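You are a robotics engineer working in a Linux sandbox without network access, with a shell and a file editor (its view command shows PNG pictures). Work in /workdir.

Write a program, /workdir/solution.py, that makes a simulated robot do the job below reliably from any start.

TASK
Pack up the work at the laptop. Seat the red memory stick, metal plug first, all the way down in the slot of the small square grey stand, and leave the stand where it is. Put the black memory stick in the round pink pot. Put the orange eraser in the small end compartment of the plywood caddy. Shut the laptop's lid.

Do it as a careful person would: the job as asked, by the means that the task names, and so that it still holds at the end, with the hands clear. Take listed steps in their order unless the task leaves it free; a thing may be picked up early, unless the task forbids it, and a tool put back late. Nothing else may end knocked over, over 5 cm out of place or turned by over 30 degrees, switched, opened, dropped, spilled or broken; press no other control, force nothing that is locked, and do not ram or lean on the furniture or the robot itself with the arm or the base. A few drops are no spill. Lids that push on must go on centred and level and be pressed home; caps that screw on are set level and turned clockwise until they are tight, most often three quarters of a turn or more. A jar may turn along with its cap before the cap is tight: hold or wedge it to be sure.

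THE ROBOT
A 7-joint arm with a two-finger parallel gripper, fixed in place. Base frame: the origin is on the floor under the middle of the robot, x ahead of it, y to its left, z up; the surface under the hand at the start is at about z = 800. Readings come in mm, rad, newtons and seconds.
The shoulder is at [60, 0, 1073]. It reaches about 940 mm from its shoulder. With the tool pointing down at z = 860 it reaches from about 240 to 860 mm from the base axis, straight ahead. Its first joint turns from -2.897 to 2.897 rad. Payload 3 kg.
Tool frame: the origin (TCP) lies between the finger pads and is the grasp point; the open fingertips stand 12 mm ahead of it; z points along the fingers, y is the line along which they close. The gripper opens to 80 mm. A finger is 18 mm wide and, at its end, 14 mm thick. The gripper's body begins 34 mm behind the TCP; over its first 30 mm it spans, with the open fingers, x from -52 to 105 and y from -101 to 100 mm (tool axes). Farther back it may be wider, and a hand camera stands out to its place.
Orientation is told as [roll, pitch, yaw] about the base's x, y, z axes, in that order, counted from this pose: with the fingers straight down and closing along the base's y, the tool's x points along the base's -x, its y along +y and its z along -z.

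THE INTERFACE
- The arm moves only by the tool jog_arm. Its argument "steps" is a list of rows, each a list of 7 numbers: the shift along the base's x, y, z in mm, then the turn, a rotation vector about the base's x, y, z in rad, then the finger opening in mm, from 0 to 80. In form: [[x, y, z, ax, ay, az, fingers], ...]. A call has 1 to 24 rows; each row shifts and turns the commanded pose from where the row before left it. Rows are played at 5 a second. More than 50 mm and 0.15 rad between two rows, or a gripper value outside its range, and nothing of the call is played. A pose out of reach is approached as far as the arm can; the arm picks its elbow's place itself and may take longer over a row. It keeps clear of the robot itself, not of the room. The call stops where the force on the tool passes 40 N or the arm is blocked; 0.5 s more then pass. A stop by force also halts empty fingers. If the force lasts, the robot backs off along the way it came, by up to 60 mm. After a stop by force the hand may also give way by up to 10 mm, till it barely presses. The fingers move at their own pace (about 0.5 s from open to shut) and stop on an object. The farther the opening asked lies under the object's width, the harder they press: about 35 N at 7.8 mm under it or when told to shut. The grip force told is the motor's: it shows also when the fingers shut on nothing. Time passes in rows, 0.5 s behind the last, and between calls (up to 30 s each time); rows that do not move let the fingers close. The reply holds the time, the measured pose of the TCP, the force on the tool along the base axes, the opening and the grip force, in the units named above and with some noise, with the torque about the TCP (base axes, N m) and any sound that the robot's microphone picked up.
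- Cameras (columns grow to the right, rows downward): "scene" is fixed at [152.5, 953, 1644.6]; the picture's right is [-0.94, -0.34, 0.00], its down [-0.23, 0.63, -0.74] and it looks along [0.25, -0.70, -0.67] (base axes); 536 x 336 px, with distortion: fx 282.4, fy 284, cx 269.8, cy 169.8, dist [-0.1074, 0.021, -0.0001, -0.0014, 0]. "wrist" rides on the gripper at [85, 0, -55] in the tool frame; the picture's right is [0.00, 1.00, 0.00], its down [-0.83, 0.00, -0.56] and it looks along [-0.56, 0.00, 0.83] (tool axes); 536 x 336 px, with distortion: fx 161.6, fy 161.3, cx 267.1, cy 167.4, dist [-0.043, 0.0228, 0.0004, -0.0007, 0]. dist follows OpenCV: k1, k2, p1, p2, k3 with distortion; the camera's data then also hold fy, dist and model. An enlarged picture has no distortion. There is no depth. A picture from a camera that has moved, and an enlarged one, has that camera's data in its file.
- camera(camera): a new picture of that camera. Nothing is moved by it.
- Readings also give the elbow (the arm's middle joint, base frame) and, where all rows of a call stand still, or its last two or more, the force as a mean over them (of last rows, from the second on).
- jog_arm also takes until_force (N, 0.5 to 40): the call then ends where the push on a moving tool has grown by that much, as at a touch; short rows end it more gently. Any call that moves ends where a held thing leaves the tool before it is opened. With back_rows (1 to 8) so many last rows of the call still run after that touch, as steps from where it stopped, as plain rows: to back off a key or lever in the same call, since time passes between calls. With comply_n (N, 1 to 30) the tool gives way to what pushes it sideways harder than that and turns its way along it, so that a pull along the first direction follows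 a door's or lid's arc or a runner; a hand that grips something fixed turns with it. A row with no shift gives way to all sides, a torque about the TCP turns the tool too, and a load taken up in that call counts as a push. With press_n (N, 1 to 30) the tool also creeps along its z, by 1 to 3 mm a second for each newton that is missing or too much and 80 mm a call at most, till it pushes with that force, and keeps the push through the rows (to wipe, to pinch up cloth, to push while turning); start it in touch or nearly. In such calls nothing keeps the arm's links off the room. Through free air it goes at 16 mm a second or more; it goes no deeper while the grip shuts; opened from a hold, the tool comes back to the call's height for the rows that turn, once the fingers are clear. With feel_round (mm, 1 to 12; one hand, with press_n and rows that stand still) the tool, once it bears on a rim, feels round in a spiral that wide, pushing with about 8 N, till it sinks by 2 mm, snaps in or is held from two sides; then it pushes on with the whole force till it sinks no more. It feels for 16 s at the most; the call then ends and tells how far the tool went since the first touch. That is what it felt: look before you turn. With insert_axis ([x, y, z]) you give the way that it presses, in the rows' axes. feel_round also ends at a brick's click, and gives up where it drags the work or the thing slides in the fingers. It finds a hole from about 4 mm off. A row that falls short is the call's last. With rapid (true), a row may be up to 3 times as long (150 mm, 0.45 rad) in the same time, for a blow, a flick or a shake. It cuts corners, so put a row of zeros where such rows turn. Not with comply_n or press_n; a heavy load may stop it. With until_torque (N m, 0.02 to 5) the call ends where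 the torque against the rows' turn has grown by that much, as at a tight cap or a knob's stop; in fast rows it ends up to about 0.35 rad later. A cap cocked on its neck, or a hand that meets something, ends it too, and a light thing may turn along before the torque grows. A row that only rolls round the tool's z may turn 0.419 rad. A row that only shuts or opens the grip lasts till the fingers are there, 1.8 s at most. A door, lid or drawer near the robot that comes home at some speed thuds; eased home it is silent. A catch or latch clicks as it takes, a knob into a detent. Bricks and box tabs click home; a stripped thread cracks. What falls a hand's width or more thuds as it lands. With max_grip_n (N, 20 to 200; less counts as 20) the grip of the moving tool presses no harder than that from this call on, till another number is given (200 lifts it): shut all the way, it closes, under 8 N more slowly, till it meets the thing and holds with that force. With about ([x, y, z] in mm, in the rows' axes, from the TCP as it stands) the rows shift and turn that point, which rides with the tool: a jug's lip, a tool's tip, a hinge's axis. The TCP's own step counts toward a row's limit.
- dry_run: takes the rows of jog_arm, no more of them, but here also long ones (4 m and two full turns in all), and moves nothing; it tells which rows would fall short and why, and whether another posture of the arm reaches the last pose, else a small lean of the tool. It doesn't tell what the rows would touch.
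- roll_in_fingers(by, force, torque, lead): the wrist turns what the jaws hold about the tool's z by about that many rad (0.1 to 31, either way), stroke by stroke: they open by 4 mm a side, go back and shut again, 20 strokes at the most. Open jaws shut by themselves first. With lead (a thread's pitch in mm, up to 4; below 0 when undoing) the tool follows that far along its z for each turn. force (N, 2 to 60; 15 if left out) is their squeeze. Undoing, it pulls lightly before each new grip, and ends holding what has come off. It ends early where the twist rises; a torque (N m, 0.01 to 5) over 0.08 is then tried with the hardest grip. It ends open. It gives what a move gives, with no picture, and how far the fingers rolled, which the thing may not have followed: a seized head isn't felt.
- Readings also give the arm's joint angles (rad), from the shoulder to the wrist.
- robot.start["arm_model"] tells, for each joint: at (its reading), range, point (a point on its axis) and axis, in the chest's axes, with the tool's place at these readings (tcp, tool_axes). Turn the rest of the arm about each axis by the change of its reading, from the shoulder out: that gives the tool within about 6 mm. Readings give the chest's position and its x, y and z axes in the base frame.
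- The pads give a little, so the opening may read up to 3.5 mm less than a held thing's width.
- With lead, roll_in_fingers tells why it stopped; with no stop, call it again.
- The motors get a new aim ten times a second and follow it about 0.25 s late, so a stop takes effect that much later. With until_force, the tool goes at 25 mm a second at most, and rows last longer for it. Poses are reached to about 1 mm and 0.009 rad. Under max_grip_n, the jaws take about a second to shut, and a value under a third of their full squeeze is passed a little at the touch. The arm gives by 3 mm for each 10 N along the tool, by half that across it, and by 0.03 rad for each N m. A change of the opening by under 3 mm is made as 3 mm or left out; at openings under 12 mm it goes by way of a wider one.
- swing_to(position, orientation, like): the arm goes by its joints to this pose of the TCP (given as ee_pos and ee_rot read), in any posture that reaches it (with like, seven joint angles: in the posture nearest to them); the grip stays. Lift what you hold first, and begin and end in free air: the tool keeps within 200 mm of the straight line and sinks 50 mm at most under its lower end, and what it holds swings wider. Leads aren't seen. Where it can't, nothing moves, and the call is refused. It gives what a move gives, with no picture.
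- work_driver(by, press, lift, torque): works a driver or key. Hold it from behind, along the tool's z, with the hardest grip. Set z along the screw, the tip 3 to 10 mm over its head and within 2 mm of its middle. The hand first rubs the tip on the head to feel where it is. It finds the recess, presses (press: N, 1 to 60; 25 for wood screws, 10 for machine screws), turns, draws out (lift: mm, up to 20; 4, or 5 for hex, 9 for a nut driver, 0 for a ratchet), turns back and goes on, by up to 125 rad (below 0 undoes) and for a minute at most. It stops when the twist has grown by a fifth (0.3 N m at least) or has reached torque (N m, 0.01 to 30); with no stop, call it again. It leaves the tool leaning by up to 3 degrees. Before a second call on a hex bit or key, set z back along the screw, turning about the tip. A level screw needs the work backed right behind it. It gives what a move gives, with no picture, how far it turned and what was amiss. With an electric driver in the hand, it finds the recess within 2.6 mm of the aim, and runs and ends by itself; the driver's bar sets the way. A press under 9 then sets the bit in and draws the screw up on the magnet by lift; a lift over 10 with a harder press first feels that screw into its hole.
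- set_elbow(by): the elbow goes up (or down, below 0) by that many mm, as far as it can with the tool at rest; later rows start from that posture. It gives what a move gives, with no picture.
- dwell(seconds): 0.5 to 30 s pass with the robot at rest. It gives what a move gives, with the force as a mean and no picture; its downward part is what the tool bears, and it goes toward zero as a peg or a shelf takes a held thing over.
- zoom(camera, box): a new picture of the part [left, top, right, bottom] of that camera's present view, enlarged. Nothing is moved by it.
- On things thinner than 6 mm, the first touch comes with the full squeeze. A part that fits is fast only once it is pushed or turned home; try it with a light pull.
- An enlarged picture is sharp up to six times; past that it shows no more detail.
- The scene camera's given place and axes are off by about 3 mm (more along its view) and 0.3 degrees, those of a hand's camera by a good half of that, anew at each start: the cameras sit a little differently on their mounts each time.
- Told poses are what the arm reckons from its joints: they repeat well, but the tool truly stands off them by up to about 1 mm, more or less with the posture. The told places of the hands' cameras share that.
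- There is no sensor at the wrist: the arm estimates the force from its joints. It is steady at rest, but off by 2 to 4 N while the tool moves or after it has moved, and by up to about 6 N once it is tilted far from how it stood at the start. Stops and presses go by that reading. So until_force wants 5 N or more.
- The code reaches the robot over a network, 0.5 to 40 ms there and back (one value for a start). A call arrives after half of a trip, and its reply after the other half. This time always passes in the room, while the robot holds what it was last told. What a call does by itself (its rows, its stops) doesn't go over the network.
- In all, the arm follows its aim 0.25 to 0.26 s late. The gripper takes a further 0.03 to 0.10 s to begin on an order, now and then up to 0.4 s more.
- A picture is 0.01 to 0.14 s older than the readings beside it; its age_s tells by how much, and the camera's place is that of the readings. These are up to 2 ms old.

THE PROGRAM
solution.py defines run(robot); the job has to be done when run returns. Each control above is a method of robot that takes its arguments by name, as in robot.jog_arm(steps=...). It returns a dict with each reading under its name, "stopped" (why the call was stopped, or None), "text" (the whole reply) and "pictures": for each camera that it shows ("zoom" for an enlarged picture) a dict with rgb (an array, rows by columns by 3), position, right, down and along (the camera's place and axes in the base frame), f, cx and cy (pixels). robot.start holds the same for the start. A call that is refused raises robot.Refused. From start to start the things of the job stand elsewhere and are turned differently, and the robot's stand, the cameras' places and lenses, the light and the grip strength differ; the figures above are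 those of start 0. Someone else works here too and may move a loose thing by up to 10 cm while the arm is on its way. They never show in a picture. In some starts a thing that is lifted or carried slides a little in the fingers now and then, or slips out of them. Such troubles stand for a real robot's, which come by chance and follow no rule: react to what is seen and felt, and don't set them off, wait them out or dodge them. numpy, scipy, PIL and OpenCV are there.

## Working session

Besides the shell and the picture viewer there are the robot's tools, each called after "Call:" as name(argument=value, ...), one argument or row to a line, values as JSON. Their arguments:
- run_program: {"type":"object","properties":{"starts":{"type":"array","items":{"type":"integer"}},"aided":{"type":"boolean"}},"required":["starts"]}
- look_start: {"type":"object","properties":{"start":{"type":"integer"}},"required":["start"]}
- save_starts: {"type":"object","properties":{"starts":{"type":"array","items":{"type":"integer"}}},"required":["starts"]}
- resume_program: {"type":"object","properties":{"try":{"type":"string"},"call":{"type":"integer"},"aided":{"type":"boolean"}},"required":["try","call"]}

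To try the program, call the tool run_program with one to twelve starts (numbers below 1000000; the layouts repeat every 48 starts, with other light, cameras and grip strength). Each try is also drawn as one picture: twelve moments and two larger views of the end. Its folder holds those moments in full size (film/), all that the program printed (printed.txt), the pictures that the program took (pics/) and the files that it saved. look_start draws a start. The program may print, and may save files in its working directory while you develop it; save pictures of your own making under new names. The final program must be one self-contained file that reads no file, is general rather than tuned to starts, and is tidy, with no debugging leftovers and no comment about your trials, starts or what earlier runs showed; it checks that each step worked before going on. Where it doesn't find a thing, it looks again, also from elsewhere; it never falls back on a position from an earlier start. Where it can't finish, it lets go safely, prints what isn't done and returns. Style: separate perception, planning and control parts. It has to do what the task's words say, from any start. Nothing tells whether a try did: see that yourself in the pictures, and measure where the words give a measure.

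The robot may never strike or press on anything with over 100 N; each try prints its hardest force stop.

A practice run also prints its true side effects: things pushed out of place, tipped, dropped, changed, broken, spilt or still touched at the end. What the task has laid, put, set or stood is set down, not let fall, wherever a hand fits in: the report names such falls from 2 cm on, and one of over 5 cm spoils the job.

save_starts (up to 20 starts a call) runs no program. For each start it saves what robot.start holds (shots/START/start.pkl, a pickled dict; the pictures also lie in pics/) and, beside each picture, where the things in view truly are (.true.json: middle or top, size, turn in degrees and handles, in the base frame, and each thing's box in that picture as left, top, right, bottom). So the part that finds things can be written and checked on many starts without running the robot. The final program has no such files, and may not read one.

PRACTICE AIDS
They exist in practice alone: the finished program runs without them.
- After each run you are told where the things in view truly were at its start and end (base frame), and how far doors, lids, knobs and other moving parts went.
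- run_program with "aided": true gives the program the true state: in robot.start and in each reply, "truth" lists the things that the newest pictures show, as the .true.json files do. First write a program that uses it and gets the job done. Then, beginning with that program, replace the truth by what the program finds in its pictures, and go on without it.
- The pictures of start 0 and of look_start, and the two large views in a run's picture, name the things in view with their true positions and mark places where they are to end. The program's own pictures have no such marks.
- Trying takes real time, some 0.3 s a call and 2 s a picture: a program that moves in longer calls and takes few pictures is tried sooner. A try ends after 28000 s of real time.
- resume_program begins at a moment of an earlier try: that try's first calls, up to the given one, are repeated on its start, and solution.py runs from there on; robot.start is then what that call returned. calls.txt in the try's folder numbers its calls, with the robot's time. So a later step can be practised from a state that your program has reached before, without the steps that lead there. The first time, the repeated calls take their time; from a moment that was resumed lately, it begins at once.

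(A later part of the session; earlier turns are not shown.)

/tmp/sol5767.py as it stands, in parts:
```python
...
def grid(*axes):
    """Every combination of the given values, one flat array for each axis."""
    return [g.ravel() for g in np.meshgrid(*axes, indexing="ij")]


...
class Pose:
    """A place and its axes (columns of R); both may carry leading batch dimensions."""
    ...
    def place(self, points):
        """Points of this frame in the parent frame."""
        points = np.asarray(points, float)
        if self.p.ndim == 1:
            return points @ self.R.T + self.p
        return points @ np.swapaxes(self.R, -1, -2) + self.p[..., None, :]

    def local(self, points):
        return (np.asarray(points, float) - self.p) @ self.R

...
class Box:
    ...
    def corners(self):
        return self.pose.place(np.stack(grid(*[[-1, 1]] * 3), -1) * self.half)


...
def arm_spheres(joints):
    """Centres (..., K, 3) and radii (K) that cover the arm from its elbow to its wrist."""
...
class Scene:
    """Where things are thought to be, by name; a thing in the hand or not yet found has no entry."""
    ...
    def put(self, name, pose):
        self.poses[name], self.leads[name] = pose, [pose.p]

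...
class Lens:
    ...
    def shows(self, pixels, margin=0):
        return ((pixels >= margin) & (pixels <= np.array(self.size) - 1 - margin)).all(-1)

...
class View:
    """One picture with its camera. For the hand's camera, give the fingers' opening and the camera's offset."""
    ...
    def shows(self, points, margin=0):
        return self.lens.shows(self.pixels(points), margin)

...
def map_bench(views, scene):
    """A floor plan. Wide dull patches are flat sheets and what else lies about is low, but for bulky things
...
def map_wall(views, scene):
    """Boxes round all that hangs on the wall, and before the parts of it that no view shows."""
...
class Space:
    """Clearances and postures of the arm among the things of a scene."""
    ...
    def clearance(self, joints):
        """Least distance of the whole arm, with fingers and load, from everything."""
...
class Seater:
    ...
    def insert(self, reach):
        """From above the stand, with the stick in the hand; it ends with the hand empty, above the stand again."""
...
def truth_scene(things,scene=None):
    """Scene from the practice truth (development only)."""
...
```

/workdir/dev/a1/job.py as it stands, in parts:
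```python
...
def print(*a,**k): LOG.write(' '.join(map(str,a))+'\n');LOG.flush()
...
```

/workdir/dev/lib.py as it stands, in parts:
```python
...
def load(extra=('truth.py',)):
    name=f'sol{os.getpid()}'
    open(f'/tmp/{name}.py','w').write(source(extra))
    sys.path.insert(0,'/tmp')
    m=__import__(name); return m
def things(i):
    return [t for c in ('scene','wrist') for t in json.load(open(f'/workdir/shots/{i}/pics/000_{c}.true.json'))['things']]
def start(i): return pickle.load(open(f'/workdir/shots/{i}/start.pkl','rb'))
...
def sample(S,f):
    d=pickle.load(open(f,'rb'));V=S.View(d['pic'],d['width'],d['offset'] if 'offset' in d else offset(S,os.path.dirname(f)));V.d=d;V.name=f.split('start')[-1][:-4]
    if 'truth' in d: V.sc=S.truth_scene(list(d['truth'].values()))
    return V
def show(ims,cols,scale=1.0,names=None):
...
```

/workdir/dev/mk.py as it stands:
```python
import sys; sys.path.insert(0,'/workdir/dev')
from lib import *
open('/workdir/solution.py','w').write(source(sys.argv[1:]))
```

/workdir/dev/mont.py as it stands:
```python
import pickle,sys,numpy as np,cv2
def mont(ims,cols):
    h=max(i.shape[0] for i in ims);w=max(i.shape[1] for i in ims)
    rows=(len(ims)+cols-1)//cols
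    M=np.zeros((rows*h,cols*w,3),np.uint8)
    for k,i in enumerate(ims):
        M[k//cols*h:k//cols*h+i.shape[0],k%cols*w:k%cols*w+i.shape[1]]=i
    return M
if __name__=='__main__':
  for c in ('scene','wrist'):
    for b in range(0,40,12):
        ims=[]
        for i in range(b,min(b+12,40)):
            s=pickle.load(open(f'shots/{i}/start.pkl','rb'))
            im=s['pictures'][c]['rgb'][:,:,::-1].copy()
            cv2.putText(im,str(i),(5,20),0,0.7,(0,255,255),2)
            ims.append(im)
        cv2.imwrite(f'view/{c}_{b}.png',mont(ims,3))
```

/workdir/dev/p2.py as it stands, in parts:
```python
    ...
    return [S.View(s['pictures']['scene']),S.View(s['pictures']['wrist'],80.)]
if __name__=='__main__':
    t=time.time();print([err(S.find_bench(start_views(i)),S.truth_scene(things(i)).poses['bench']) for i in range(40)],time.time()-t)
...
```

View /workdir/view/a.png

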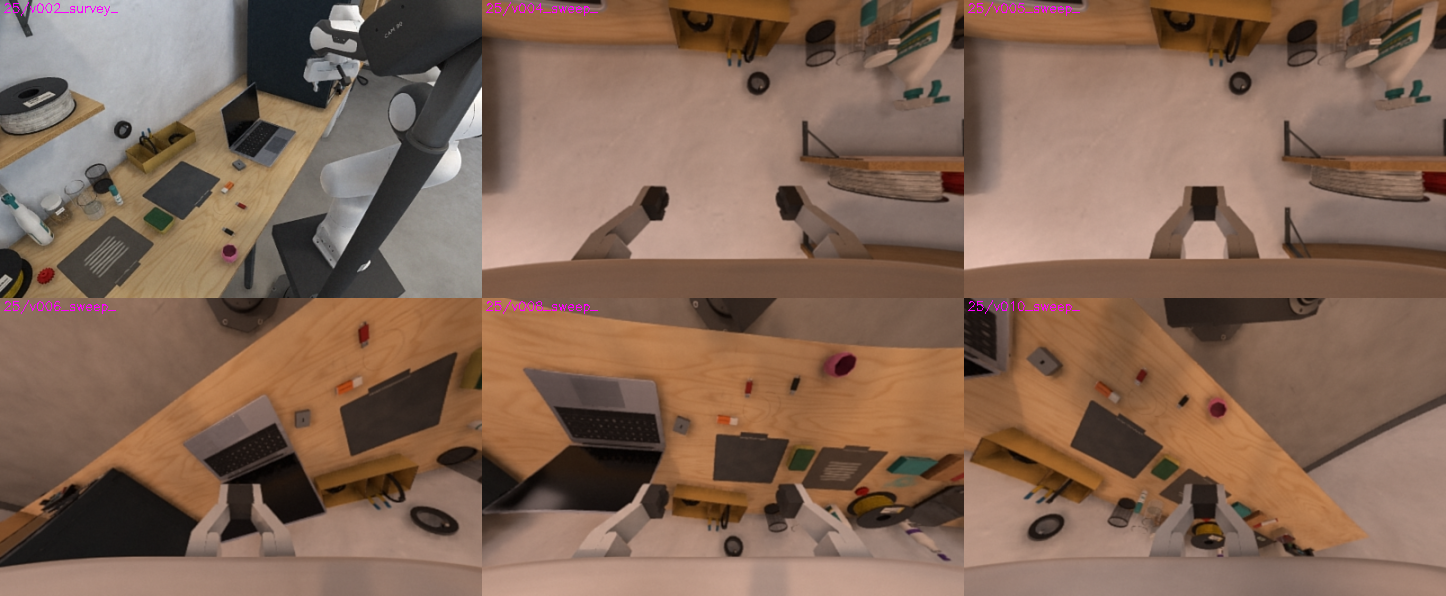

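```bash
cd /workdir && export OMP_NUM_THREADS=1 OPENBLAS_NUM_THREADS=1; ls shots | tr '\n' ' '; cat > dev/q4.py <<'E'
import sys;sys.path.insert(0,'/workdir/dev')
from lib import *
import numpy as np,cv2
S=load()
def raw(V):
    red, green, blue = np.moveaxis(np.log(cv2.GaussianBlur(V.rgb.astype(np.float32), (0, 0), 0.6) + 6), -1, 0)
    return np.stack([red - green, blue - green, (red + green + blue) / 3], -1)
for f in sorted(glob.glob('/workdir/runs/023_start25/v0*')):
    V=sample(S,f);r=raw(V);print(V.name,(r-V.tint)[0,0].round(2), 'wall',r[150,200].round(2),'palm',np.median(r[-25:,200:330],(0,1)).round(2))
for i in sorted(map(int,os.listdir('/workdir/shots'))):
    st=start(i);o=[]
    sc=S.truth_scene(things(i))
    for c in('wrist','scene'):
        V=S.View(st['pictures'][c],80. if c=='wrist' else None);r=raw(V)
        u,v=S.grid(np.arange(-320,-230,10.),np.arange(-300,500,10.));P=sc.poses['laptop'].place(np.c_[u,v,0*u-12]);ok=V.shows(P,3)
        true=np.median(V.sample(r,P[ok]),0) if ok.sum()>10 else np.zeros(3)
        o+=[c,(r-V.tint)[0,0].round(2),true.round(2)]
        if c=='wrist': o+=['palm',np.median(r[-25:,200:330],(0,1)).round(2)]
    print(i,*o)
E
python3 dev/q4.py
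```

```text
0 1 10 11 12 13 14 15 16 17 18 19 2 20 21 22 23 24 25 26 27 28 29 3 30 31 32 33 34 35 36 37 38 39 4 5 6 7 8 9 25/v001_init_ [ 0.22 -0.14  4.83] wall [ 0.26 -0.18  4.62] palm [ 0.19 -0.11  5.04]
25/v002_survey_ [ 0.17 -0.3   4.88] wall [ 0.23 -0.52  3.7 ] palm [ 0.06 -0.09  4.66]
25/v003_survey_ [ 0.22 -0.14  4.81] wall [ 0.25 -0.19  4.61] palm [ 0.2  -0.11  5.03]
25/v004_sweep_ [ 0.19 -0.1   4.93] wall [ 0.19 -0.11  5.03] palm [ 0.29 -0.22  4.53]
25/v005_sweep_ [ 0.19 -0.1   4.97] wall [ 0.19 -0.11  5.06] palm [ 0.29 -0.22  4.56]
25/v006_sweep_ [ 0.22 -0.15  4.75] wall [ 0.37 -0.4   4.75] palm [ 0.21 -0.12  4.94]
25/v007_sweep_ [ 0.23 -0.15  4.74] wall [ 0.37 -0.4   4.76] palm [ 0.21 -0.12  4.95]
25/v008_sweep_ [ 0.2  -0.11  4.92] wall [ 0.23 -0.13  4.46] palm [ 0.2  -0.11  5.09]
25/v009_sweep_ [ 0.2  -0.11  4.94] wall [ 0.23 -0.12  4.49] palm [ 0.2  -0.11  5.09]
25/v010_sweep_ [ 0.2  -0.12  4.82] wall [ 0.36 -0.34  3.96] palm [ 0.17 -0.08  4.88]
25/v011_sweep_ [ 0.21 -0.12  4.87] wall [ 0.36 -0.34  4.06] palm [ 0.17 -0.08  4.97]
25/v012_sweep_ [ 0.19 -0.11  4.91] wall [ 0.17 -0.07  4.84] palm [ 0.27 -0.18  4.59]
25/v013_sweep_ [ 0.19 -0.11  4.92] wall [ 0.16 -0.08  4.83] palm [ 0.27 -0.18  4.59]
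25/v014_sweep_ [ 0.21 -0.12  4.81] wall [ 0.38 -0.42  4.73] palm [ 0.18 -0.09  5.03]
25/v015_sweep_ [ 0.2  -0.11  4.78] wall [ 0.37 -0.42  4.71] palm [ 0.18 -0.09  4.99]
25/v016_sweep_ [ 0.21 -0.12  4.75] wall [ 0.38 -0.45  4.84] palm [ 0.21 -0.12  4.76]
25/v017_sweep_ [ 0.21 -0.12  4.75] wall [ 0.38 -0.44  4.84] palm [ 0.21 -0.12  4.75]
0 wrist [ 0.11 -0.27  5.17] [ 0.11 -0.26  5.25] palm [-0.04  0.    5.31] scene [ 0.16 -0.3   4.94] [ 0.16 -0.29  5.03]
1 wrist [ 0.16 -0.28  4.72] [ 0.16 -0.28  4.85] palm [-0.01 -0.01  5.18] scene [ 0.16 -0.29  4.83] [ 0.15 -0.28  4.94]
2 wrist [ 0.16 -0.29  4.95] [ 0.15 -0.28  5.02] palm [-0.   -0.    5.06] scene [ 0.17 -0.32  4.85] [ 0.16 -0.31  4.95]
3 wrist [ 0.12 -0.27  5.02] [ 0.12 -0.26  5.14] palm [-0.04  0.03  5.12] scene [ 0.12 -0.27  5.03] [ 0.12 -0.26  5.18]
4 wrist [ 0.16 -0.29  5.01] [ 0.15 -0.27  5.07] palm [-0.   -0.    5.23] scene [ 0.14 -0.29  4.98] [ 0.13 -0.27  5.09]
5 wrist [ 0.18 -0.26  5.1 ] [ 0.18 -0.25  5.22] palm [0.03 0.   5.31] scene [ 0.16 -0.27  5.08] [ 0.16 -0.26  5.19]
6 wrist [ 0.08 -0.23  4.9 ] [ 0.08 -0.22  5.03] palm [-0.09  0.06  5.34] scene [ 0.14 -0.25  5.1 ] [ 0.14 -0.23  5.18]
7 wrist [ 0.19 -0.35  5.19] [ 0.18 -0.34  5.25] palm [ 0.02 -0.04  5.41] scene [ 0.13 -0.31  4.98] [ 0.13 -0.3   5.2 ]
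8 wrist [ 0.17 -0.35  4.99] [ 0.17 -0.33  5.03] palm [-0.   -0.05  5.41] scene [ 0.16 -0.38  4.91] [ 0.15 -0.36  4.99]
9 wrist [ 0.16 -0.27  4.91] [ 0.16 -0.25  4.98] palm [0.01 0.   5.17] scene [ 0.15 -0.23  5.01] [ 0.14 -0.22  5.15]
10 wrist [ 0.19 -0.34  5.01] [ 0.18 -0.32  5.06] palm [ 0.02 -0.03  5.07] scene [ 0.17 -0.32  4.92] [ 0.17 -0.31  5.02]
11 wrist [ 0.19 -0.38  4.9 ] [ 0.18 -0.36  4.97] palm [ 0.02 -0.07  5.23] scene [ 0.18 -0.35  4.94] [ 0.17 -0.34  5.04]
12 wrist [ 0.18 -0.3   5.  ] [ 0.17 -0.29  5.05] palm [0.01 0.01 5.11] scene [ 0.19 -0.31  4.95] [ 0.18 -0.3   5.08]
13 wrist [ 0.17 -0.3   4.9 ] [ 0.17 -0.29  4.99] palm [ 0.01 -0.    5.27] scene [ 0.19 -0.33  4.78] [ 0.18 -0.31  4.91]
14 wrist [ 0.17 -0.34  5.08] [ 0.16 -0.32  5.15] palm [-0.02 -0.02  5.31] scene [ 0.15 -0.32  4.87] [ 0.14 -0.31  5.03]
15 wrist [ 0.2  -0.37  4.71] [ 0.19 -0.36  4.86] palm [ 0.06 -0.08  4.76] scene [ 0.18 -0.36  4.78] [ 0.17 -0.35  4.86]
16 wrist [ 0.16 -0.3   4.81] [ 0.15 -0.3   4.87] palm [-0.   -0.01  5.19] scene [ 0.14 -0.32  4.83] [ 0.13 -0.31  4.9 ]
17 wrist [ 0.16 -0.36  4.89] [ 0.15 -0.35  4.92] palm [-0.02 -0.03  5.2 ] scene [ 0.17 -0.36  4.88] [ 0.15 -0.35  4.96]
18 wrist [ 0.02 -0.21  4.95] [ 0.01 -0.19  5.  ] palm [-0.14  0.08  5.44] scene [ 0.16 -0.24  4.86] [ 0.15 -0.23  4.93]
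19 wrist [ 0.15 -0.3   4.89] [ 0.14 -0.28  5.05] palm [-0.02  0.    5.18] scene [ 0.15 -0.28  4.93] [ 0.14 -0.27  5.06]
20 wrist [ 0.16 -0.38  4.84] [ 0.15 -0.37  4.89] palm [-0.02 -0.07  5.17] scene [ 0.17 -0.35  4.73] [ 0.16 -0.34  4.83]
21 wrist [ 0.15 -0.24  4.94] [ 0.14 -0.22  5.04] palm [-0.    0.03  5.19] scene [ 0.18 -0.26  5.  ] [ 0.18 -0.25  5.06]
22 wrist [ 0.19 -0.34  4.85] [ 0.18 -0.33  4.87] palm [ 0.02 -0.02  5.07] scene [ 0.21 -0.36  4.82] [ 0.21 -0.35  4.9 ]
23 wrist [ 0.12 -0.25  4.95] [ 0.11 -0.24  5.03] palm [-0.05  0.05  5.11] scene [ 0.16 -0.26  4.9 ] [ 0.15 -0.25  4.95]
24 wrist [ 0.16 -0.31  4.99] [ 0.16 -0.29  5.05] palm [ 0.01 -0.02  5.22] scene [ 0.15 -0.3   4.92] [ 0.13 -0.29  5.09]
25 wrist [ 0.22 -0.14  4.83] [ 0.37 -0.42  4.87] palm [ 0.19 -0.11  5.05] scene [ 0.17 -0.3   4.89] [ 0.16 -0.29  5.  ]
26 wrist [ 0.16 -0.31  5.09] [ 0.15 -0.3   5.15] palm [-0.05  0.04  5.25] scene [ 0.18 -0.33  4.9 ] [ 0.17 -0.32  5.01]
27 wrist [ 0.13 -0.29  5.09] [ 0.12 -0.28  5.08] palm [-0.05  0.01  5.29] scene [ 0.11 -0.26  5.15] [ 0.1  -0.24  5.17]
28 wrist [ 0.11 -0.28  5.16] [ 0.11 -0.26  5.23] palm [-0.06  0.02  5.36] scene [ 0.11 -0.28  5.15] [ 0.1  -0.26  5.29]
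29 wrist [ 0.25 -0.34  4.8 ] [ 0.25 -0.34  4.94] palm [ 0.09 -0.07  5.11] scene [ 0.16 -0.29  4.87] [ 0.16 -0.28  5.01]
30 wrist [ 0.14 -0.3   4.94] [ 0.14 -0.29  4.98] palm [-0.03  0.01  5.33] scene [ 0.23 -0.36  4.86] [ 0.23 -0.35  4.96]
31 wrist [ 0.14 -0.32  5.07] [ 0.14 -0.31  5.09] palm [-0.02 -0.03  5.4 ] scene [ 0.14 -0.31  4.96] [ 0.14 -0.3   5.03]
32 wrist [ 0.18 -0.29  5.08] [ 0.17 -0.27  5.15] palm [ 0.03 -0.02  5.11] scene [ 0.15 -0.27  5.12] [ 0.15 -0.26  5.21]
33 wrist [ 0.13 -0.23  5.04] [ 0.13 -0.22  5.14] palm [-0.03  0.04  5.38] scene [ 0.15 -0.25  5.05] [ 0.14 -0.24  5.11]
34 wrist [ 0.13 -0.28  5.05] [ 0.13 -0.26  5.1 ] palm [-0.03  0.01  5.31] scene [ 0.13 -0.26  5.01] [ 0.12 -0.24  5.15]
35 wrist [ 0.16 -0.31  4.93] [ 0.15 -0.3   5.  ] palm [-0.   -0.02  5.04] scene [ 0.2  -0.35  4.85] [ 0.2  -0.35  5.01]
36 wrist [ 0.11 -0.23  5.06] [ 0.1  -0.22  5.12] palm [-0.06  0.06  5.22] scene [ 0.13 -0.26  4.91] [ 0.12 -0.25  5.  ]
37 wrist [ 0.16 -0.32  4.88] [ 0.16 -0.31  4.97] palm [-0.   -0.04  5.28] scene [ 0.22 -0.35  4.71] [ 0.22 -0.35  4.75]
38 wrist [ 0.16 -0.29  4.92] [ 0.16 -0.28  5.08] palm [ 0.01 -0.01  5.22] scene [ 0.17 -0.27  4.89] [ 0.16 -0.26  5.02]
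39 wrist [ 0.17 -0.28  4.85] [ 0.16 -0.27  5.  ] palm [0.01 0.01 5.17] scene [ 0.18 -0.29  4.74] [ 0.17 -0.3   4.84]
```

Call:
save_starts(
  starts=[48,49,50,51,52,53,54,55,56,57,58,59,60,61,62,63,64,65,66,67],
)

```text
shots/48: start.pkl, pics/000_scene.true.json, pics/000_wrist.true.json
shots/49: start.pkl, pics/000_scene.true.json, pics/000_wrist.true.json
shots/50: start.pkl, pics/000_scene.true.json, pics/000_wrist.true.json
shots/51: start.pkl, pics/000_scene.true.json, pics/000_wrist.true.json
shots/52: start.pkl, pics/000_scene.true.json, pics/000_wrist.true.json
shots/53: start.pkl, pics/000_scene.true.json, pics/000_wrist.true.json
shots/54: start.pkl, pics/000_scene.true.json, pics/000_wrist.true.json
shots/55: start.pkl, pics/000_scene.true.json, pics/000_wrist.true.json
shots/56: start.pkl, pics/000_scene.true.json, pics/000_wrist.true.json
shots/57: start.pkl, pics/000_scene.true.json, pics/000_wrist.true.json
shots/58: start.pkl, pics/000_scene.true.json, pics/000_wrist.true.json
shots/59: start.pkl, pics/000_scene.true.json, pics/000_wrist.true.json
shots/60: start.pkl, pics/000_scene.true.json, pics/000_wrist.true.json
shots/61: start.pkl, pics/000_scene.true.json, pics/000_wrist.true.json
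shots/62: start.pkl, pics/000_scene.true.json, pics/000_wrist.true.json
shots/63: start.pkl, pics/000_scene.true.json, pics/000_wrist.true.json
shots/64: start.pkl, pics/000_scene.true.json, pics/000_wrist.true.json
shots/65: start.pkl, pics/000_scene.true.json, pics/000_wrist.true.json
shots/66: start.pkl, pics/000_scene.true.json, pics/000_wrist.true.json
shots/67: start.pkl, pics/000_scene.true.json, pics/000_wrist.true.json
```

Call:
save_starts(
  starts=[68,69,70,71,72,73,74,75,76,77,78,79,80,81,82,83,84,85,86,87],
)

```text
shots/68: start.pkl, pics/000_scene.true.json, pics/000_wrist.true.json
shots/69: start.pkl, pics/000_scene.true.json, pics/000_wrist.true.json
shots/70: start.pkl, pics/000_scene.true.json, pics/000_wrist.true.json
shots/71: start.pkl, pics/000_scene.true.json, pics/000_wrist.true.json
shots/72: start.pkl, pics/000_scene.true.json, pics/000_wrist.true.json
shots/73: start.pkl, pics/000_scene.true.json, pics/000_wrist.true.json
shots/74: start.pkl, pics/000_scene.true.json, pics/000_wrist.true.json
shots/75: start.pkl, pics/000_scene.true.json, pics/000_wrist.true.json
shots/76: start.pkl, pics/000_scene.true.json, pics/000_wrist.true.json
shots/77: start.pkl, pics/000_scene.true.json, pics/000_wrist.true.json
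shots/78: start.pkl, pics/000_scene.true.json, pics/000_wrist.true.json
shots/79: start.pkl, pics/000_scene.true.json, pics/000_wrist.true.json
shots/80: start.pkl, pics/000_scene.true.json, pics/000_wrist.true.json
shots/81: start.pkl, pics/000_scene.true.json, pics/000_wrist.true.json
shots/82: start.pkl, pics/000_scene.true.json, pics/000_wrist.true.json
shots/83: start.pkl, pics/000_scene.true.json, pics/000_wrist.true.json
shots/84: start.pkl, pics/000_scene.true.json, pics/000_wrist.true.json
shots/85: start.pkl, pics/000_scene.true.json, pics/000_wrist.true.json
shots/86: start.pkl, pics/000_scene.true.json, pics/000_wrist.true.json
shots/87: start.pkl, pics/000_scene.true.json, pics/000_wrist.true.json
```

```bash
cd /workdir && export OMP_NUM_THREADS=1 OPENBLAS_NUM_THREADS=1; cat > dev/q4.py <<'E'
import sys;sys.path.insert(0,'/workdir/dev')
from lib import *
import numpy as np,cv2
from scipy import ndimage
S=load()
def raw(V):
    red, green, blue = np.moveaxis(np.log(cv2.GaussianBlur(V.rgb.astype(np.float32), (0, 0), 0.6) + 6), -1, 0)
    return np.stack([red - green, blue - green, (red + green + blue) / 3], -1)
def wood_of(t):
    lit=t[t[...,2]>3.9];bins=np.arange(-0.9,0.9,0.01)
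    H=ndimage.gaussian_filter(np.histogram2d(lit[:,0],lit[:,1],bins)[0],3)
    sc=H*np.roll(H,(16,-29),(0,1))
    i,j=np.unravel_index(sc.argmax(),sc.shape);return np.array([bins[i],bins[j]])+0.005
rows=[]
for i in sorted(map(int,os.listdir('/workdir/shots'))):
    st=start(i);o=[]
    sc=S.truth_scene(things(i))
    for c in('wrist','scene'):
        V=S.View(st['pictures'][c],80. if c=='wrist' else None);r=raw(V)
        u,v=S.grid(np.arange(-320,-230,10.),np.arange(-300,500,10.));P=sc.poses['laptop'].place(np.c_[u,v,0*u-12]);ok=V.shows(P,3)
        true=np.median(V.sample(r,P[ok]),0)
        g=V.rgb.astype(np.float32).mean(-1);lap=np.abs(cv2.Laplacian(g,-1))
        o+=[*true,*(wood_of(r)-true[:2]),np.median(lap),np.percentile(lap,98)]
    rows.append([i]+o)
rows=np.array(rows);np.set_printoptions(linewidth=200,suppress=True,precision=2)
for p in (0,3,50,97,100): print(p,np.percentile(rows[:,1:],p,axis=0))
for k in (1,2,3,6,7): print(k,rows[np.argsort(rows[:,k])[[0,1,2,-3,-2,-1]],0])
E
python3 dev/q4.py
```

```text
Traceback (most recent call last):
  File "/workdir/dev/q4.py", line 21, in <module>
    true=np.median(V.sample(r,P[ok]),0)
                   ~~~~~~~~^^^^^^^^^
  File "/tmp/sol6371.py", line 508, in sample
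    return read_image(image, self.pixels(points))
  File "/tmp/sol6371.py", line 430, in read_image
    places = np.clip(pixels, -9, 9999).astype(np.float32).reshape(-1, pixels.shape[-2], 2)
ValueError: cannot reshape array of size 0 into shape (0,2)
```

```bash
cd /workdir && export OMP_NUM_THREADS=1 OPENBLAS_NUM_THREADS=1; sed -i 's/true=np.median(V.sample(r,P\[ok\]),0)/true=np.median(V.sample(r,P[ok]),0) if ok.any() else print("none",i,c) or np.r_[wood_of(r),5]/' dev/q4.py; python3 dev/q4.py
```

```text
none 61 wrist
none 62 wrist
0 [ 0.01 -0.42  4.69 -0.01 -0.06  1.67 12.67  0.05 -0.42  4.75 -0.01 -0.09  2.   38.  ]
3 [ 0.09 -0.37  4.84 -0.   -0.03  1.67 14.28  0.09 -0.36  4.85 -0.   -0.03  2.33 42.37]
50 [ 0.16 -0.29  5.01  0.01 -0.01  3.   30.    0.15 -0.29  5.02  0.01 -0.01  4.   67.17]
97 [  0.21  -0.22   5.25   0.02   0.01   5.    52.09   0.22  -0.23   5.26   0.02   0.01   5.67 103.21]
100 [  0.37  -0.19   5.26   0.03   0.02   5.33  54.     0.23  -0.18   5.34   0.04   0.02   6.33 112.  ]
1 [18. 72.  6. 53. 29. 25.]
2 [53. 25. 20. 33. 21. 18.]
3 [86. 48. 79.  0. 87. 54.]
6 [ 7.  5. 48.  2. 30. 23.]
7 [85. 22. 72. 87. 71. 14.]
```

```bash
cd /workdir && export OMP_NUM_THREADS=1 OPENBLAS_NUM_THREADS=1; cat > dev/q5.py <<'E'
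import sys;sys.path.insert(0,'/workdir/dev')
from lib import *
import numpy as np
S=load()
ims=[];names=[]
for i in (13,61,62):
    st=start(i);print(i,st['ee_pos'],st['ee_rot'],st['joint angles'],[ (t['name'],t['centre']) for t in things(i) if 'laptop' in t['name']][:2])
    for c in('scene','wrist'): ims.append(st['pictures'][c]['rgb']);names.append(i)
show(ims[::2]+ims[1::2],3,0.9,names[::2]*2)
for i in sorted(map(int,os.listdir('/workdir/shots'))):
    st=start(i);sc=S.truth_scene(things(i));L=sc.poses['laptop']
    print(i,np.round(st['ee_pos']).astype(int).tolist(),round(st['ee_rot'][2],2),round(np.degrees(L.yaw)),L.local([0,0,0])[:2].round().astype(int).tolist(),end=' | ')
E
python3 dev/q5.py
```

```text
13 [459.9, -92.9, 1170.3] [0.0, 0.0, -0.002] [-0.202, -0.471, -0.021, 2.292, -0.009, 1.321, -0.218] [('laptop lid', [581.0, -187.0, 919.0]), ('laptop', [454.0, -187.0, 805.0])]
61 [521.0, -185.9, 1259.2] [0.0, 0.0, 0.0] [-0.333, -0.187, -0.045, 1.798, -0.009, 1.532, -0.377] [('laptop lid', [581.0, -186.0, 919.0]), ('laptop lid', [581.0, -186.0, 919.0])]
62 [539.9, -54.7, 1185.5] [0.0, 0.0, 0.002] [-0.089, -0.248, -0.023, 2.049, -0.005, 1.342, -0.112] [('laptop lid', [581.0, -186.0, 919.0]), ('laptop', [454.0, -186.0, 805.0])]
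0 [402, 84, 1172] 0.0 0 [-562, 87] | 1 [192, 405, 1234] 0.0 45 [-563, 386] | 2 [437, 208, 1244] 0.0 45 [-563, 486] | 3 [365, 363, 1159] 0.0 45 [-562, 436] | 4 [390, -3, 1255] 0.0 45 [-563, 486] | 5 [404, 335, 1211] 0.0 45 [-563, 486] | 6 [368, 394, 1200] 0.0 45 [-562, 436] | 7 [451, -45, 1188] 0.0 45 [-612, 337] | 8 [102, 498, 1184] 0.0 45 [-612, 337] | 9 [509, 137, 1180] 0.0 45 [-562, 537] | 10 [401, 87, 1198] -0.0 45 [-612, 536] | 11 [462, -110, 1213] 0.0 0 [-562, 386] | 12 [385, 146, 1182] 0.0 45 [-663, 286] | 13 [460, -93, 1170] -0.0 0 [-562, 187] | 14 [284, 391, 1167] -0.0 0 [-562, 187] | 15 [-133, 466, 1190] 0.0 90 [-612, 536] | 16 [469, -48, 1247] 0.0 0 [-612, 136] | 17 [406, 78, 1212] 0.0 0 [-562, 187] | 18 [454, -163, 1242] 0.0 0 [-562, 186] | 19 [192, 446, 1234] 0.0 45 [-612, 337] | 20 [354, 204, 1161] 0.0 0 [-612, 236] | 21 [435, 143, 1217] -0.0 45 [-563, 486] | 22 [315, 234, 1246] 0.0 0 [-562, 187] | 23 [290, 278, 1257] 0.0 45 [-562, 436] | 24 [547, 5, 1168] 0.0 45 [-612, 337] | 25 [413, -49, 1176] 0.0 45 [-612, 337] | 26 [254, 398, 1195] 0.0 0 [-612, 136] | 27 [400, 361, 1229] 0.0 0 [-562, -14] | 28 [414, 0, 1248] 0.0 45 [-563, 486] | 29 [324, 381, 1230] 0.0 45 [-612, 337] | 30 [415, -186, 1201] -0.0 0 [-612, 437] | 31 [367, 112, 1238] 0.0 0 [-612, 487] | 32 [464, 207, 1175] 0.0 45 [-612, 437] | 33 [285, 393, 1195] 0.0 45 [-612, 337] | 34 [438, -134, 1215] 0.0 45 [-612, 536] | 35 [394, 213, 1158] 0.0 45 [-612, 486] | 36 [390, 205, 1253] 0.0 45 [-612, 437] | 37 [421, 362, 1260] 0.0 45 [-612, 337] | 38 [306, 305, 1196] 0.0 45 [-612, 136] | 39 [519, 206, 1253] 0.0 45 [-612, 536] | 48 [346, 355, 1182] 0.0 0 [-562, 87] | 49 [484, 243, 1203] 0.0 45 [-562, 387] | 50 [360, 284, 1192] 0.0 45 [-563, 486] | 51 [537, -150, 1161] 0.0 45 [-562, 436] | 52 [519, 171, 1251]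 0.0 45 [-563, 486] | 53 [407, 99, 1254] 0.0 45 [-563, 486] | 54 [478, 246, 1178] 0.0 45 [-562, 436] | 55 [419, 261, 1235] -0.0 45 [-612, 337] | 56 [557, 19, 1180] -0.0 45 [-612, 337] | 57 [475, -225, 1204] 0.0 45 [-563, 536] | 58 [522, 39, 1242] 0.0 45 [-612, 536] | 59 [372, -311, 1172] 0.0 0 [-562, 386] | 60 [447, 95, 1211] 0.0 45 [-663, 286] | 61 [521, -186, 1259] 0.0 0 [-562, 186] | 62 [540, -55, 1186] 0.0 0 [-562, 186] | 63 [168, 443, 1259] 0.0 90 [-612, 536] | 64 [377, -15, 1199] -0.0 0 [-612, 137] | 65 [438, -173, 1204] 0.0 0 [-562, 187] | 66 [397, -87, 1250] 0.0 0 [-562, 187] | 67 [490, -28, 1219] 0.0 45 [-612, 337] | 68 [299, -226, 1226] -0.0 0 [-612, 237] | 69 [357, -114, 1170] 0.0 45 [-563, 486] | 70 [411, -32, 1180] -0.0 0 [-562, 187] | 71 [424, 354, 1262] 0.0 45 [-562, 436] | 72 [406, 101, 1159] 0.0 45 [-612, 337] | 73 [451, 178, 1234] 0.0 45 [-612, 337] | 74 [382, -192, 1251] 0.0 0 [-612, 137] | 75 [309, 376, 1250] 0.0 0 [-562, -13] | 76 [520, 196, 1207] 0.0 45 [-563, 486] | 77 [337, 315, 1225] 0.0 45 [-612, 337] | 78 [460, 231, 1170] 0.0 0 [-612, 437] | 79 [255, -292, 1244] 0.0 0 [-612, 486] | 80 [451, -118, 1214] 0.0 45 [-613, 436] | 81 [368, 346, 1190] 0.0 45 [-612, 337] | 82 [418, -152, 1229] 0.0 45 [-612, 536] | 83 [392, -7, 1258] 0.0 45 [-612, 486] | 84 [254, 498, 1177] 0.0 45 [-613, 436] | 85 [439, 270, 1168] -0.0 45 [-612, 337] | 86 [-56, 388, 1192] 0.0 45 [-612, 136] | 87 [522, -32, 1159] 0.0 45 [-612, 536] | 
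```

View /workdir/view/a.png

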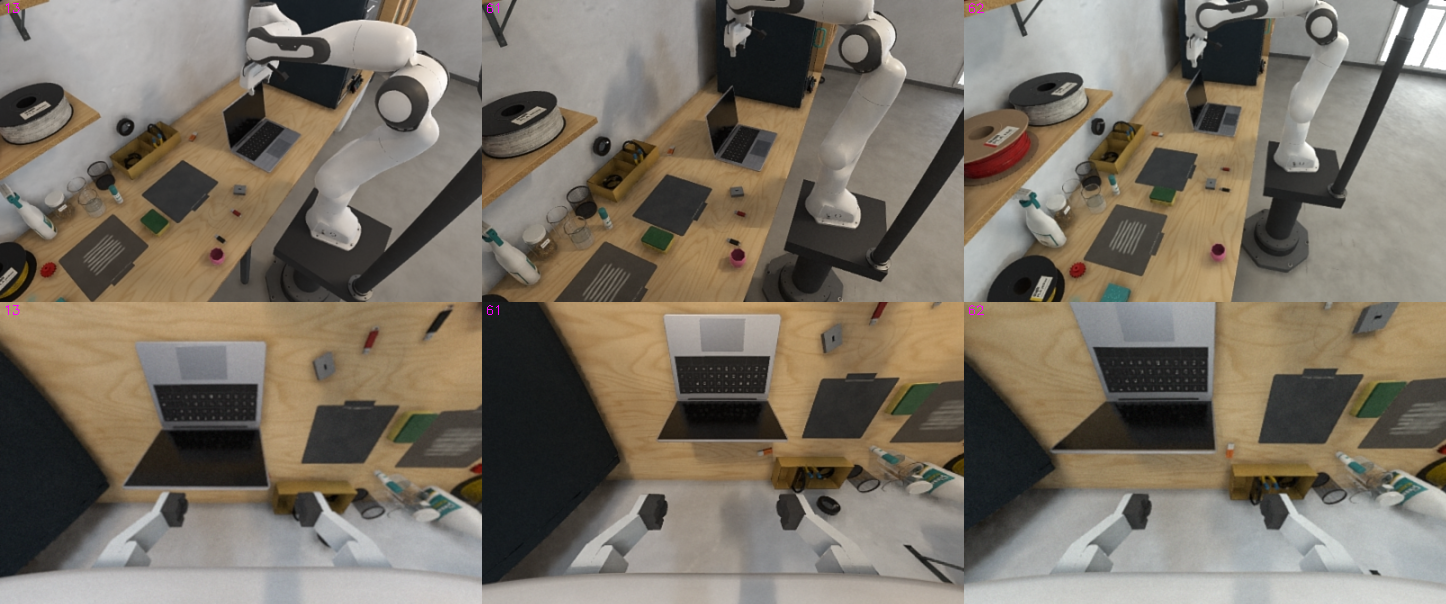

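```bash
cd /workdir && cat runs/023_start23/log.txt | cut -c1-220 | sed -n 18,80p; cat runs/023_start23/printed.txt | head
```

```text
[95|68] v023_inspect_red err [0.1, -2.2, 0.0] -179.6
[95|68] plan_red_upright cost 0+1 gaps 12 13 mid z 25
[122|84] let go red stick [0.26, -0.36, -2.47]
[128|88] v025_inspect_red err [-0.6, 0.4, 0.0] -0.1
[131|90] v026_inspect_stand err [-1.1, 1.4, -0.0] 0.3
[131|90] plan_red_into_stand cost 1+1 gaps 55 53 mid z 29
[149|103] v029_lean_in_ [0.44, -9.0] 0.26 z 857.7 lag [-0.22, 0.67]
[159|110] lean_in [-1, -1, 0] sank 4.9
[159|110] entered 4.9 lag [-0.94, -0.31]
[162|111] heard snap
[162|111] pushed 11.1 None
[162|111] let go red stick [2.52, 0.27, 1.31]
[166|114] v030_depth_seen_ 11.4
[166|114] seat_red_stick DONE
[168|116] v031_inspect_pot err [0.1, -0.6, 0.0] 0.0
[170|118] v032_inspect_black err [1.2, 0.2, 0.0] -0.1
[170|118] plan_black_into_pot NOWAY the hand has no room
[170|118] plan_relocation cost 4+1 gaps 26 19 mid z 4
[188|129] let go black stick [-0.16, -0.15, -0.11]
[194|133] v034_inspect_pot err [-0.8, -0.0, 0.0] 0.0
[196|135] v035_inspect_black err [0.1, -0.7, 0.0] 0.2
[196|135] plan_black_into_pot cost 1+5 gaps 46 14 mid z 41
[226|152] let go black stick [-0.26, 0.7, 0.05]
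[232|156] put_black_stick DONE
[238|160] v039_inspect_caddy err [2.9, 2.4, 0.0] 0.2
[240|162] v040_inspect_eraser err [0.0, -1.4, 0.0] -0.6
[240|162] plan_eraser_into_caddy cost 0+8 gaps 16 6 mid z 33
[266|175] v042_confirms_caddy DOUBT
[272|179] v043_inspect_caddy err [1.3, 2.2, 0.0] -0.4
[295|181] STOP swing_to the force on the tool passed its limit at 70 N (the readings are from after the stop); the commanded pose is n [-0.8, 0.4, 0.9]
[295|181] put_eraser NOWAY the arm didn't get through
[307|186] let go eraser [-0.4, 1.3, 0.46]
[316|191] v044_inspect_caddy err [3.0, 2.1, 0.0] 0.4
[320|194] v045_inspect_eraser err [-0.6, -0.7, 0.0] 0.0
[320|194] plan_eraser_into_caddy cost 0+9 gaps 16 6 mid z 33
[344|204] v047_confirms_caddy DOUBT
[350|208] v048_inspect_caddy err [1.0, 2.1, 0.0] 0.3
[357|211] v049_confirms_caddy DOUBT
[361|212] let go eraser [-0.73, 0.4, 1.96]
[371|218] put_eraser DONE
[376|222] v051_inspect_laptop_ err [-0.4, 0.0, 0.0] 0.1 lid 100.0
[403|232] v052_inspect_laptop_ err [0.0, 0.6, 0.0] 0.1 lid 0.0
[403|232] shut_lid DONE
[403|232] END [] cpu 89.24
done
```

```bash
cd /workdir && sed -n 170,184p runs/023_start23/calls.txt; cat > dev/ex9.py <<'E'
def run(robot):
    print(robot.start['text'][:1200])
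    robot.camera(camera='scene');robot.camera(camera='wrist')
E
python3 dev/mk.py ex9.py
```

```text
170 259.1 s swing_to
171 261.3 s swing_to
172 262.9 s swing_to
173 265.1 s swing_to
174 266.4 s swing_to
175 266.4 s zoom
176 268.4 s swing_to
177 269.7 s swing_to
178 271.5 s swing_to
179 271.5 s zoom
180 293.1 s swing_to
181 294.6 s swing_to
182 299.2 s swing_to
183 300.8 s swing_to
184 303.0 s swing_to
```

Call:
resume_program(
  try="023_start23",
  call=181,
  aided=true,
)

```text
start 23: the program ran to its end; ended at 295 s after 2 calls; force stops 1, the hardest at 70 N; side effects: eraser is still touched; picture: runs/027_start23/film.png
truly, at the start (base frame, mm): red memory stick middle [273.0, 216.0, 804.0], turned -45.0 degrees; memory stick stand middle [366.0, 40.0, 808.0], turned -10.0 degrees; memory stick middle [174.0, 287.0, 804.0], turned -45.0 degrees; printed pot middle [212.0, 239.0, 822.0], turned 22.0 degrees; eraser middle [591.0, 268.0, 806.0], turned 70.0 degrees; plywood caddy middle [622.0, 550.0, 833.0], turned 134.0 degrees; laptop lid middle [720.0, 103.0, 919.0], turned to 100.0 degrees (shut 0.0, open 125.0)
truly, at the end (base frame, mm): red memory stick middle [368.0, 41.0, 830.0], turned -10.0 degrees; memory stick stand middle [367.0, 41.0, 808.0], turned -10.0 degrees; printed pot middle [212.0, 239.0, 822.0], turned 22.0 degrees; eraser middle [568.0, 609.0, 984.0], turned 141.0 degrees; plywood caddy middle [622.0, 550.0, 833.0], turned 134.0 degrees; laptop lid middle [720.0, 103.0, 919.0], turned to 100.0 degrees (shut 0.0, open 125.0); roll of black tape middle [667.0, 646.0, 961.0], turned -45.0 degrees; coiled usb lead middle [574.0, 600.0, 866.0], turned -135.0 degrees; small pliers middle [634.0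, 619.0, 860.0], turned 134.0 degrees; pliers handle middle [650.0, 603.0, 876.0], turned to 0.0 degrees (shut 0.0, open 28.0); pen pot middle [502.0, 757.0, 849.0], turned -45.0 degrees; glue stick middle [396.0, 679.0, 848.0], turned -45.0 degrees; short coiled lead middle [676.0, 489.0, 826.0], turned -156.0 degrees; short coiled lead middle [683.0, 487.0, 811.0], turned 134.0 degrees; beaker of water middle [364.0, 767.0, 847.0], turned -45.0 degrees; lab beaker middle [431.0, 827.0, 847.0], turned -45.0 degrees
truly, parts that move: laptop lid turns from 0 (shut) to 125 (open) degrees: 100 at the start, 100 to 100 on the way, 100 at the end; pliers handle turns from 0 (shut) to 28 (open) degrees: 0 at the start, 0 to 0 on the way, 0 at the end
clock: 294.6
ee_pos: [556.5, 613.7, 1008.0]
ee_rot: [-0.157, -0.021, 2.344]
ft_force: [-0.8, 0.4, 0.9]
wrist_torque: [-0.05, 0.19, -0.13]
width: 21.2
grip_force: 30.1
joint angles: [0.653, 0.81, 0.386, 1.11, -0.309, 1.115, -1.321]
elbow: [264.8, 195.9, 1235.8]
the forearm leant on something, up to 41 N
chest position: [0.0, -0.2, 1073.1]
chest axes: [[1.0, 0.0002, 0.0], [-0.0002, 1.0, 0.0004], [0.0, -0.0004, 1.0]]
stops so far: 1, the hardest at 70 N
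stopped: the force on the tool passed its limit at 70 N (the readings are from after the stop); the commanded pose is now the measured one
```

Call:
resume_program(
  try="023_start23",
  call=180,
  aided=true,
)

```text
start 23: the program ran to its end; ended at 293 s after 2 calls; force stops 0; side effects: eraser is still touched; picture: runs/028_start23/film.png
truly, at the start (base frame, mm): red memory stick middle [273.0, 216.0, 804.0], turned -45.0 degrees; memory stick stand middle [366.0, 40.0, 808.0], turned -10.0 degrees; memory stick middle [174.0, 287.0, 804.0], turned -45.0 degrees; printed pot middle [212.0, 239.0, 822.0], turned 22.0 degrees; eraser middle [591.0, 268.0, 806.0], turned 70.0 degrees; plywood caddy middle [622.0, 550.0, 833.0], turned 134.0 degrees; laptop lid middle [720.0, 103.0, 919.0], turned to 100.0 degrees (shut 0.0, open 125.0)
truly, at the end (base frame, mm): red memory stick middle [368.0, 41.0, 830.0], turned -10.0 degrees; memory stick stand middle [367.0, 41.0, 808.0], turned -10.0 degrees; memory stick middle [213.0, 237.0, 822.0], turned -1.0 degrees; printed pot middle [212.0, 239.0, 822.0], turned 22.0 degrees; eraser middle [630.0, 462.0, 1275.0], turned 147.0 degrees; plywood caddy middle [622.0, 550.0, 833.0], turned 134.0 degrees; laptop lid middle [720.0, 103.0, 919.0], turned to 100.0 degrees (shut 0.0, open 125.0); full white filament spool middle [389.0, 771.0, 1273.0], turned -45.0 degrees; roll of black tape middle [667.0, 646.0, 961.0], turned -45.0 degrees; pliers handle middle [650.0, 603.0, 876.0], turned to 0.0 degrees (shut 0.0, open 28.0)
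truly, parts that move: laptop lid turns from 0 (shut) to 125 (open) degrees: 100 at the start, 100 to 100 on the way, 100 at the end; pliers handle turns from 0 (shut) to 28 (open) degrees: 0 at the start, 0 to 0 on the way, 0 at the end
clock: 293.1
ee_pos: [616.4, 466.6, 1298.1]
ee_rot: [-0.265, 0.091, 2.361]
ft_force: [0.7, 0.5, -0.9]
wrist_torque: [0.04, 0.12, 0.09]
width: 21.2
grip_force: 30.1
joint angles: [0.557, 0.548, 0.302, 0.796, -0.244, 1.548, -1.607]
elbow: [243.8, 142.9, 1301.8]
chest position: [0.0, 0.1, 1073.1]
chest axes: [[1.0, 0.0, 0.0], [0.0, 1.0, 0.0], [0.0, 0.0, 1.0]]
```

```bash
cd /workdir && ls runs/027_start23/pics runs/028_start23/pics runs/027_start23/film; python3 - <<'E'
import cv2,glob,sys
sys.path.insert(0,'/workdir/dev')
from mont import mont
fs=sorted(glob.glob('/workdir/runs/028_start23/pics/*scene.png'))[-1:]+sorted(glob.glob('/workdir/runs/027_start23/pics/*scene.png'))[-1:]
print(fs)
cv2.imwrite('/workdir/view/a.png',mont([cv2.resize(cv2.imread(f),None,fx=1.35,fy=1.35,interpolation=cv2.INTER_CUBIC) for f in fs],2))
E
```

```text
runs/027_start23/film:
00_0s.png
01_17s.png
02_48s.png
03_65s.png
04_84s.png
05_102s.png
06_126s.png
07_149s.png
08_175s.png
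09_206s.png
10_259s.png
11_295s.png

runs/027_start23/pics:
217_scene.json
217_scene.png
218_wrist.json
218_wrist.png

runs/028_start23/pics:
216_scene.json
216_scene.png
217_wrist.json
217_wrist.png
['/workdir/runs/028_start23/pics/216_scene.png', '/workdir/runs/027_start23/pics/217_scene.png']
```

View /workdir/view/a.png

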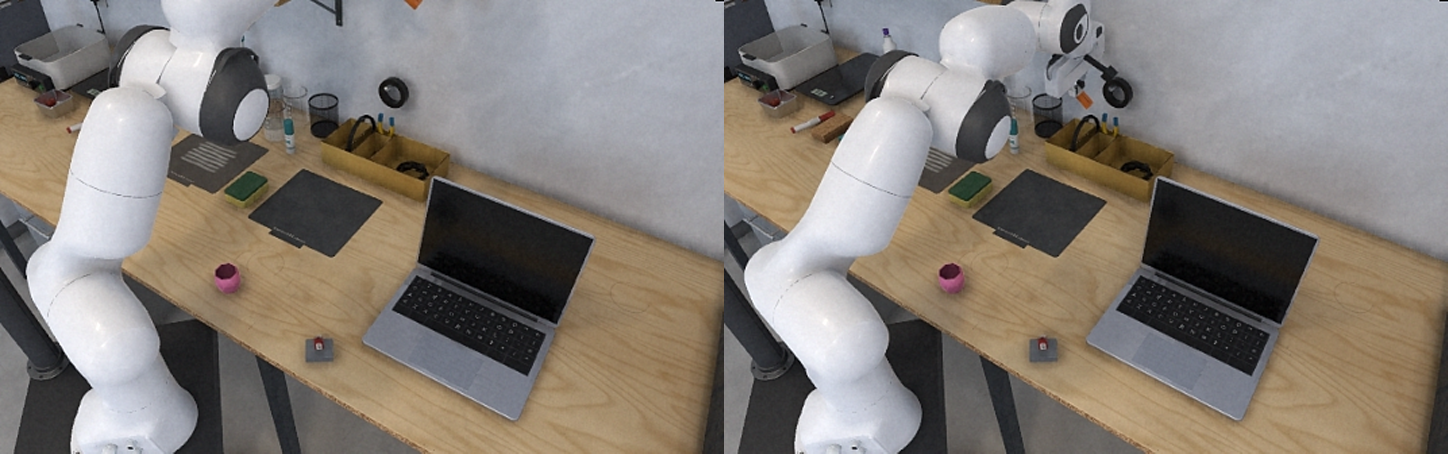

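```bash
cd /workdir && export OMP_NUM_THREADS=1 OPENBLAS_NUM_THREADS=1; cat > dev/q6.py <<'E'
import sys;sys.path.insert(0,'/workdir/dev')
from lib import *
import numpy as np
np.set_printoptions(suppress=True,precision=0,linewidth=200)
S=load()
def scene_of(r):
    last=sample(S,sorted(glob.glob(r+'/v*.pkl'))[-1])
    views=[]
    for f in sorted(glob.glob(r+'/v0[01]*sweep*')):
        d=pickle.load(open(f,'rb'));views.append(S.View(d['pic'],d['width'],last.d['offset']))
    d=pickle.load(open(sorted(glob.glob(r+'/v*inspect_red*'))[1],'rb'))
    sc=S.Scene()
    for n,(p,R) in d['poses'].items(): sc.put(n,S.Pose(p,R))
    sc.plan,sc.wall_fittings=S.map_bench(views,sc),S.map_wall(views,sc)
    return sc,last
if __name__=='__main__':
  for s in (23,21,24,22,16):
    sc,last=scene_of(f'/workdir/runs/023_start{s}');L=last.sc.poses['laptop']
    print(s,L.local(sc.poses['bench'].p))
    for b in sc.wall_fittings:
        c=L.local(b.corners());print('   ',c.min(0)+[0,0,812],c.max(0)+[0,0,812])
    if s==23:
        q=np.array([0.653, 0.81, 0.386, 1.11, -0.309, 1.115, -1.321]);c,r=S.arm_spheres(q);print(np.c_[L.local(c)+[0,0,812],r]);print(S.Space(sc,21).clearance(q[None]))
E
python3 dev/q6.py
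```

```text
23 [380. 436. -12.]
    [ 314. -556.  910.] [ 380. -308. 1090.]
    [314. 384. 914.] [380. 460. 994.]
    [315. 944. 966.] [ 381. 1004. 1014.]
    [ 315. 1032.  998.] [ 381. 1080. 1026.]
    [ 315. 1148.  926.] [ 381. 1424. 1090.]
    [ 280. -556. 1090.] [ 380. -312. 1145.]
    [ 280.  584. 1090.] [ 380.  604. 1145.]
    [ 281. 1116. 1090.] [ 381. 1424. 1145.]
    [ 200. -556. 1145.] [ 380. -312. 1195.]
    [ 200.  580. 1145.] [ 380.  608. 1195.]
    [ 201. 1116. 1145.] [ 381. 1424. 1195.]
    [ 125. -556. 1195.] [ 380. -308. 1700.]
    [ 125.  580. 1195.] [ 380.  604. 1700.]
    [ 126.  676. 1215.] [ 381.  692. 1700.]
    [ 126. 1116. 1195.] [ 381. 1424. 1700.]
[[ 151.  445. 1198.   52.]
 [ 191.  463. 1205.   50.]
 [ 135.  511. 1197.   48.]
 [ 228.  473. 1249.   48.]
 [  79.  519. 1213.   40.]
 [  30.  518. 1227.   38.]
 [ -11.  485. 1242.   45.]
 [ -47.  428. 1258.   58.]
 [ -93.  397. 1275.   58.]
 [-149.  384. 1292.   60.]
 [-243.  435. 1249.   62.]
 [-230.  340. 1222.   62.]]
[21.]
21 [386. 481. -12.]
    [ 315. -511.  910.] [ 382. -286. 1090.]
    [320. 377. 914.] [386. 454. 994.]
    [ 323. 1017. 1002.] [ 389. 1062. 1026.]
    [ 324. 1213.  926.] [ 391. 1470. 1090.]
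    [ 281. -511. 1090.] [ 382. -294. 1145.]
    [ 287.  585. 1106.] [ 387.  606. 1145.]
    [ 289. 1121. 1090.] [ 389. 1150. 1145.]
    [ 290. 1217. 1090.] [ 391. 1470. 1145.]
    [ 201. -511. 1145.] [ 382. -290. 1195.]
    [ 207.  585. 1145.] [ 387.  606. 1195.]
    [ 209. 1121. 1145.] [ 389. 1146. 1195.]
    [ 210. 1217. 1145.] [ 391. 1470. 1195.]
    [ 126. -511. 1195.] [ 382. -289. 1700.]
    [ 132.  585. 1195.] [ 387.  607. 1700.]
    [ 134. 1121. 1195.] [ 389. 1147. 1700.]
    [ 135. 1213. 1195.] [ 391. 1471. 1700.]
24 [387. 335. -12.]
    [ 319. -657.  910.] [ 386. -521. 1090.]
    [321. 383. 914.] [387. 463. 998.]
    [322. 951. 974.] [ 388. 1099. 1034.]
    [ 322. 1123.  934.] [ 389. 1323. 1090.]
    [ 285. -657. 1090.] [ 386. -525. 1145.]
    [ 287.  583. 1094.] [ 387.  607. 1145.]
    [ 288. 1127. 1090.] [ 389. 1323. 1145.]
    [ 205. -657. 1145.] [ 386. -525. 1195.]
    [ 207.  583. 1145.] [ 387.  607. 1195.]
    [ 208. 1123. 1145.] [ 389. 1323. 1195.]
    [ 130. -657. 1195.] [ 386. -525. 1700.]
    [ 132.  583. 1195.] [ 387.  611. 1700.]
    [ 133.  707. 1219.] [ 388.  727. 1700.]
    [ 133. 1123. 1195.] [ 389. 1323. 1700.]
22 [384. 186. -12.]
    [ 316. -806.  910.] [ 383. -526. 1090.]
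    [318. 386. 910.] [384. 466. 994.]
    [319. 910. 958.] [ 385. 1174. 1090.]
    [ 282. -806. 1090.] [ 383. -530. 1145.]
    [ 284.  582. 1090.] [ 384.  606. 1145.]
    [ 285.  910. 1090.] [ 385. 1174. 1145.]
    [ 202. -806. 1145.] [ 383. -530. 1195.]
    [ 204.  582. 1145.] [ 384.  606. 1195.]
    [ 205.  910. 1145.] [ 385. 1174. 1195.]
    [ 127. -806. 1195.] [ 383. -530. 1700.]
    [ 129.  578. 1195.] [ 384.  606. 1700.]
    [ 129.  742. 1199.] [ 384.  786. 1700.]
    [ 130.  910. 1195.] [ 385. 1174. 1700.]
16 [384. 134. -12.]
    [ 316. -858.  910.] [ 383. -542. 1090.]
    [319. 382. 910.] [385. 466. 994.]
    [320. 930. 962.] [ 386. 1122. 1090.]
    [ 282. -858. 1090.] [ 383. -546. 1145.]
    [ 285.  582. 1094.] [ 385.  606. 1145.]
    [ 286.  934. 1090.] [ 386. 1122. 1145.]
    [ 202. -858. 1145.] [ 383. -542. 1195.]
    [ 205.  582. 1145.] [ 385.  602. 1195.]
    [ 206.  934. 1145.] [ 386. 1122. 1195.]
    [ 127. -858. 1195.] [ 383. -602. 1700.]
    [ 130.  582. 1195.] [ 385.  602. 1700.]
    [ 131.  826. 1243.] [ 386.  850. 1700.]
    [ 131.  930. 1195.] [ 386. 1122. 1700.]
```

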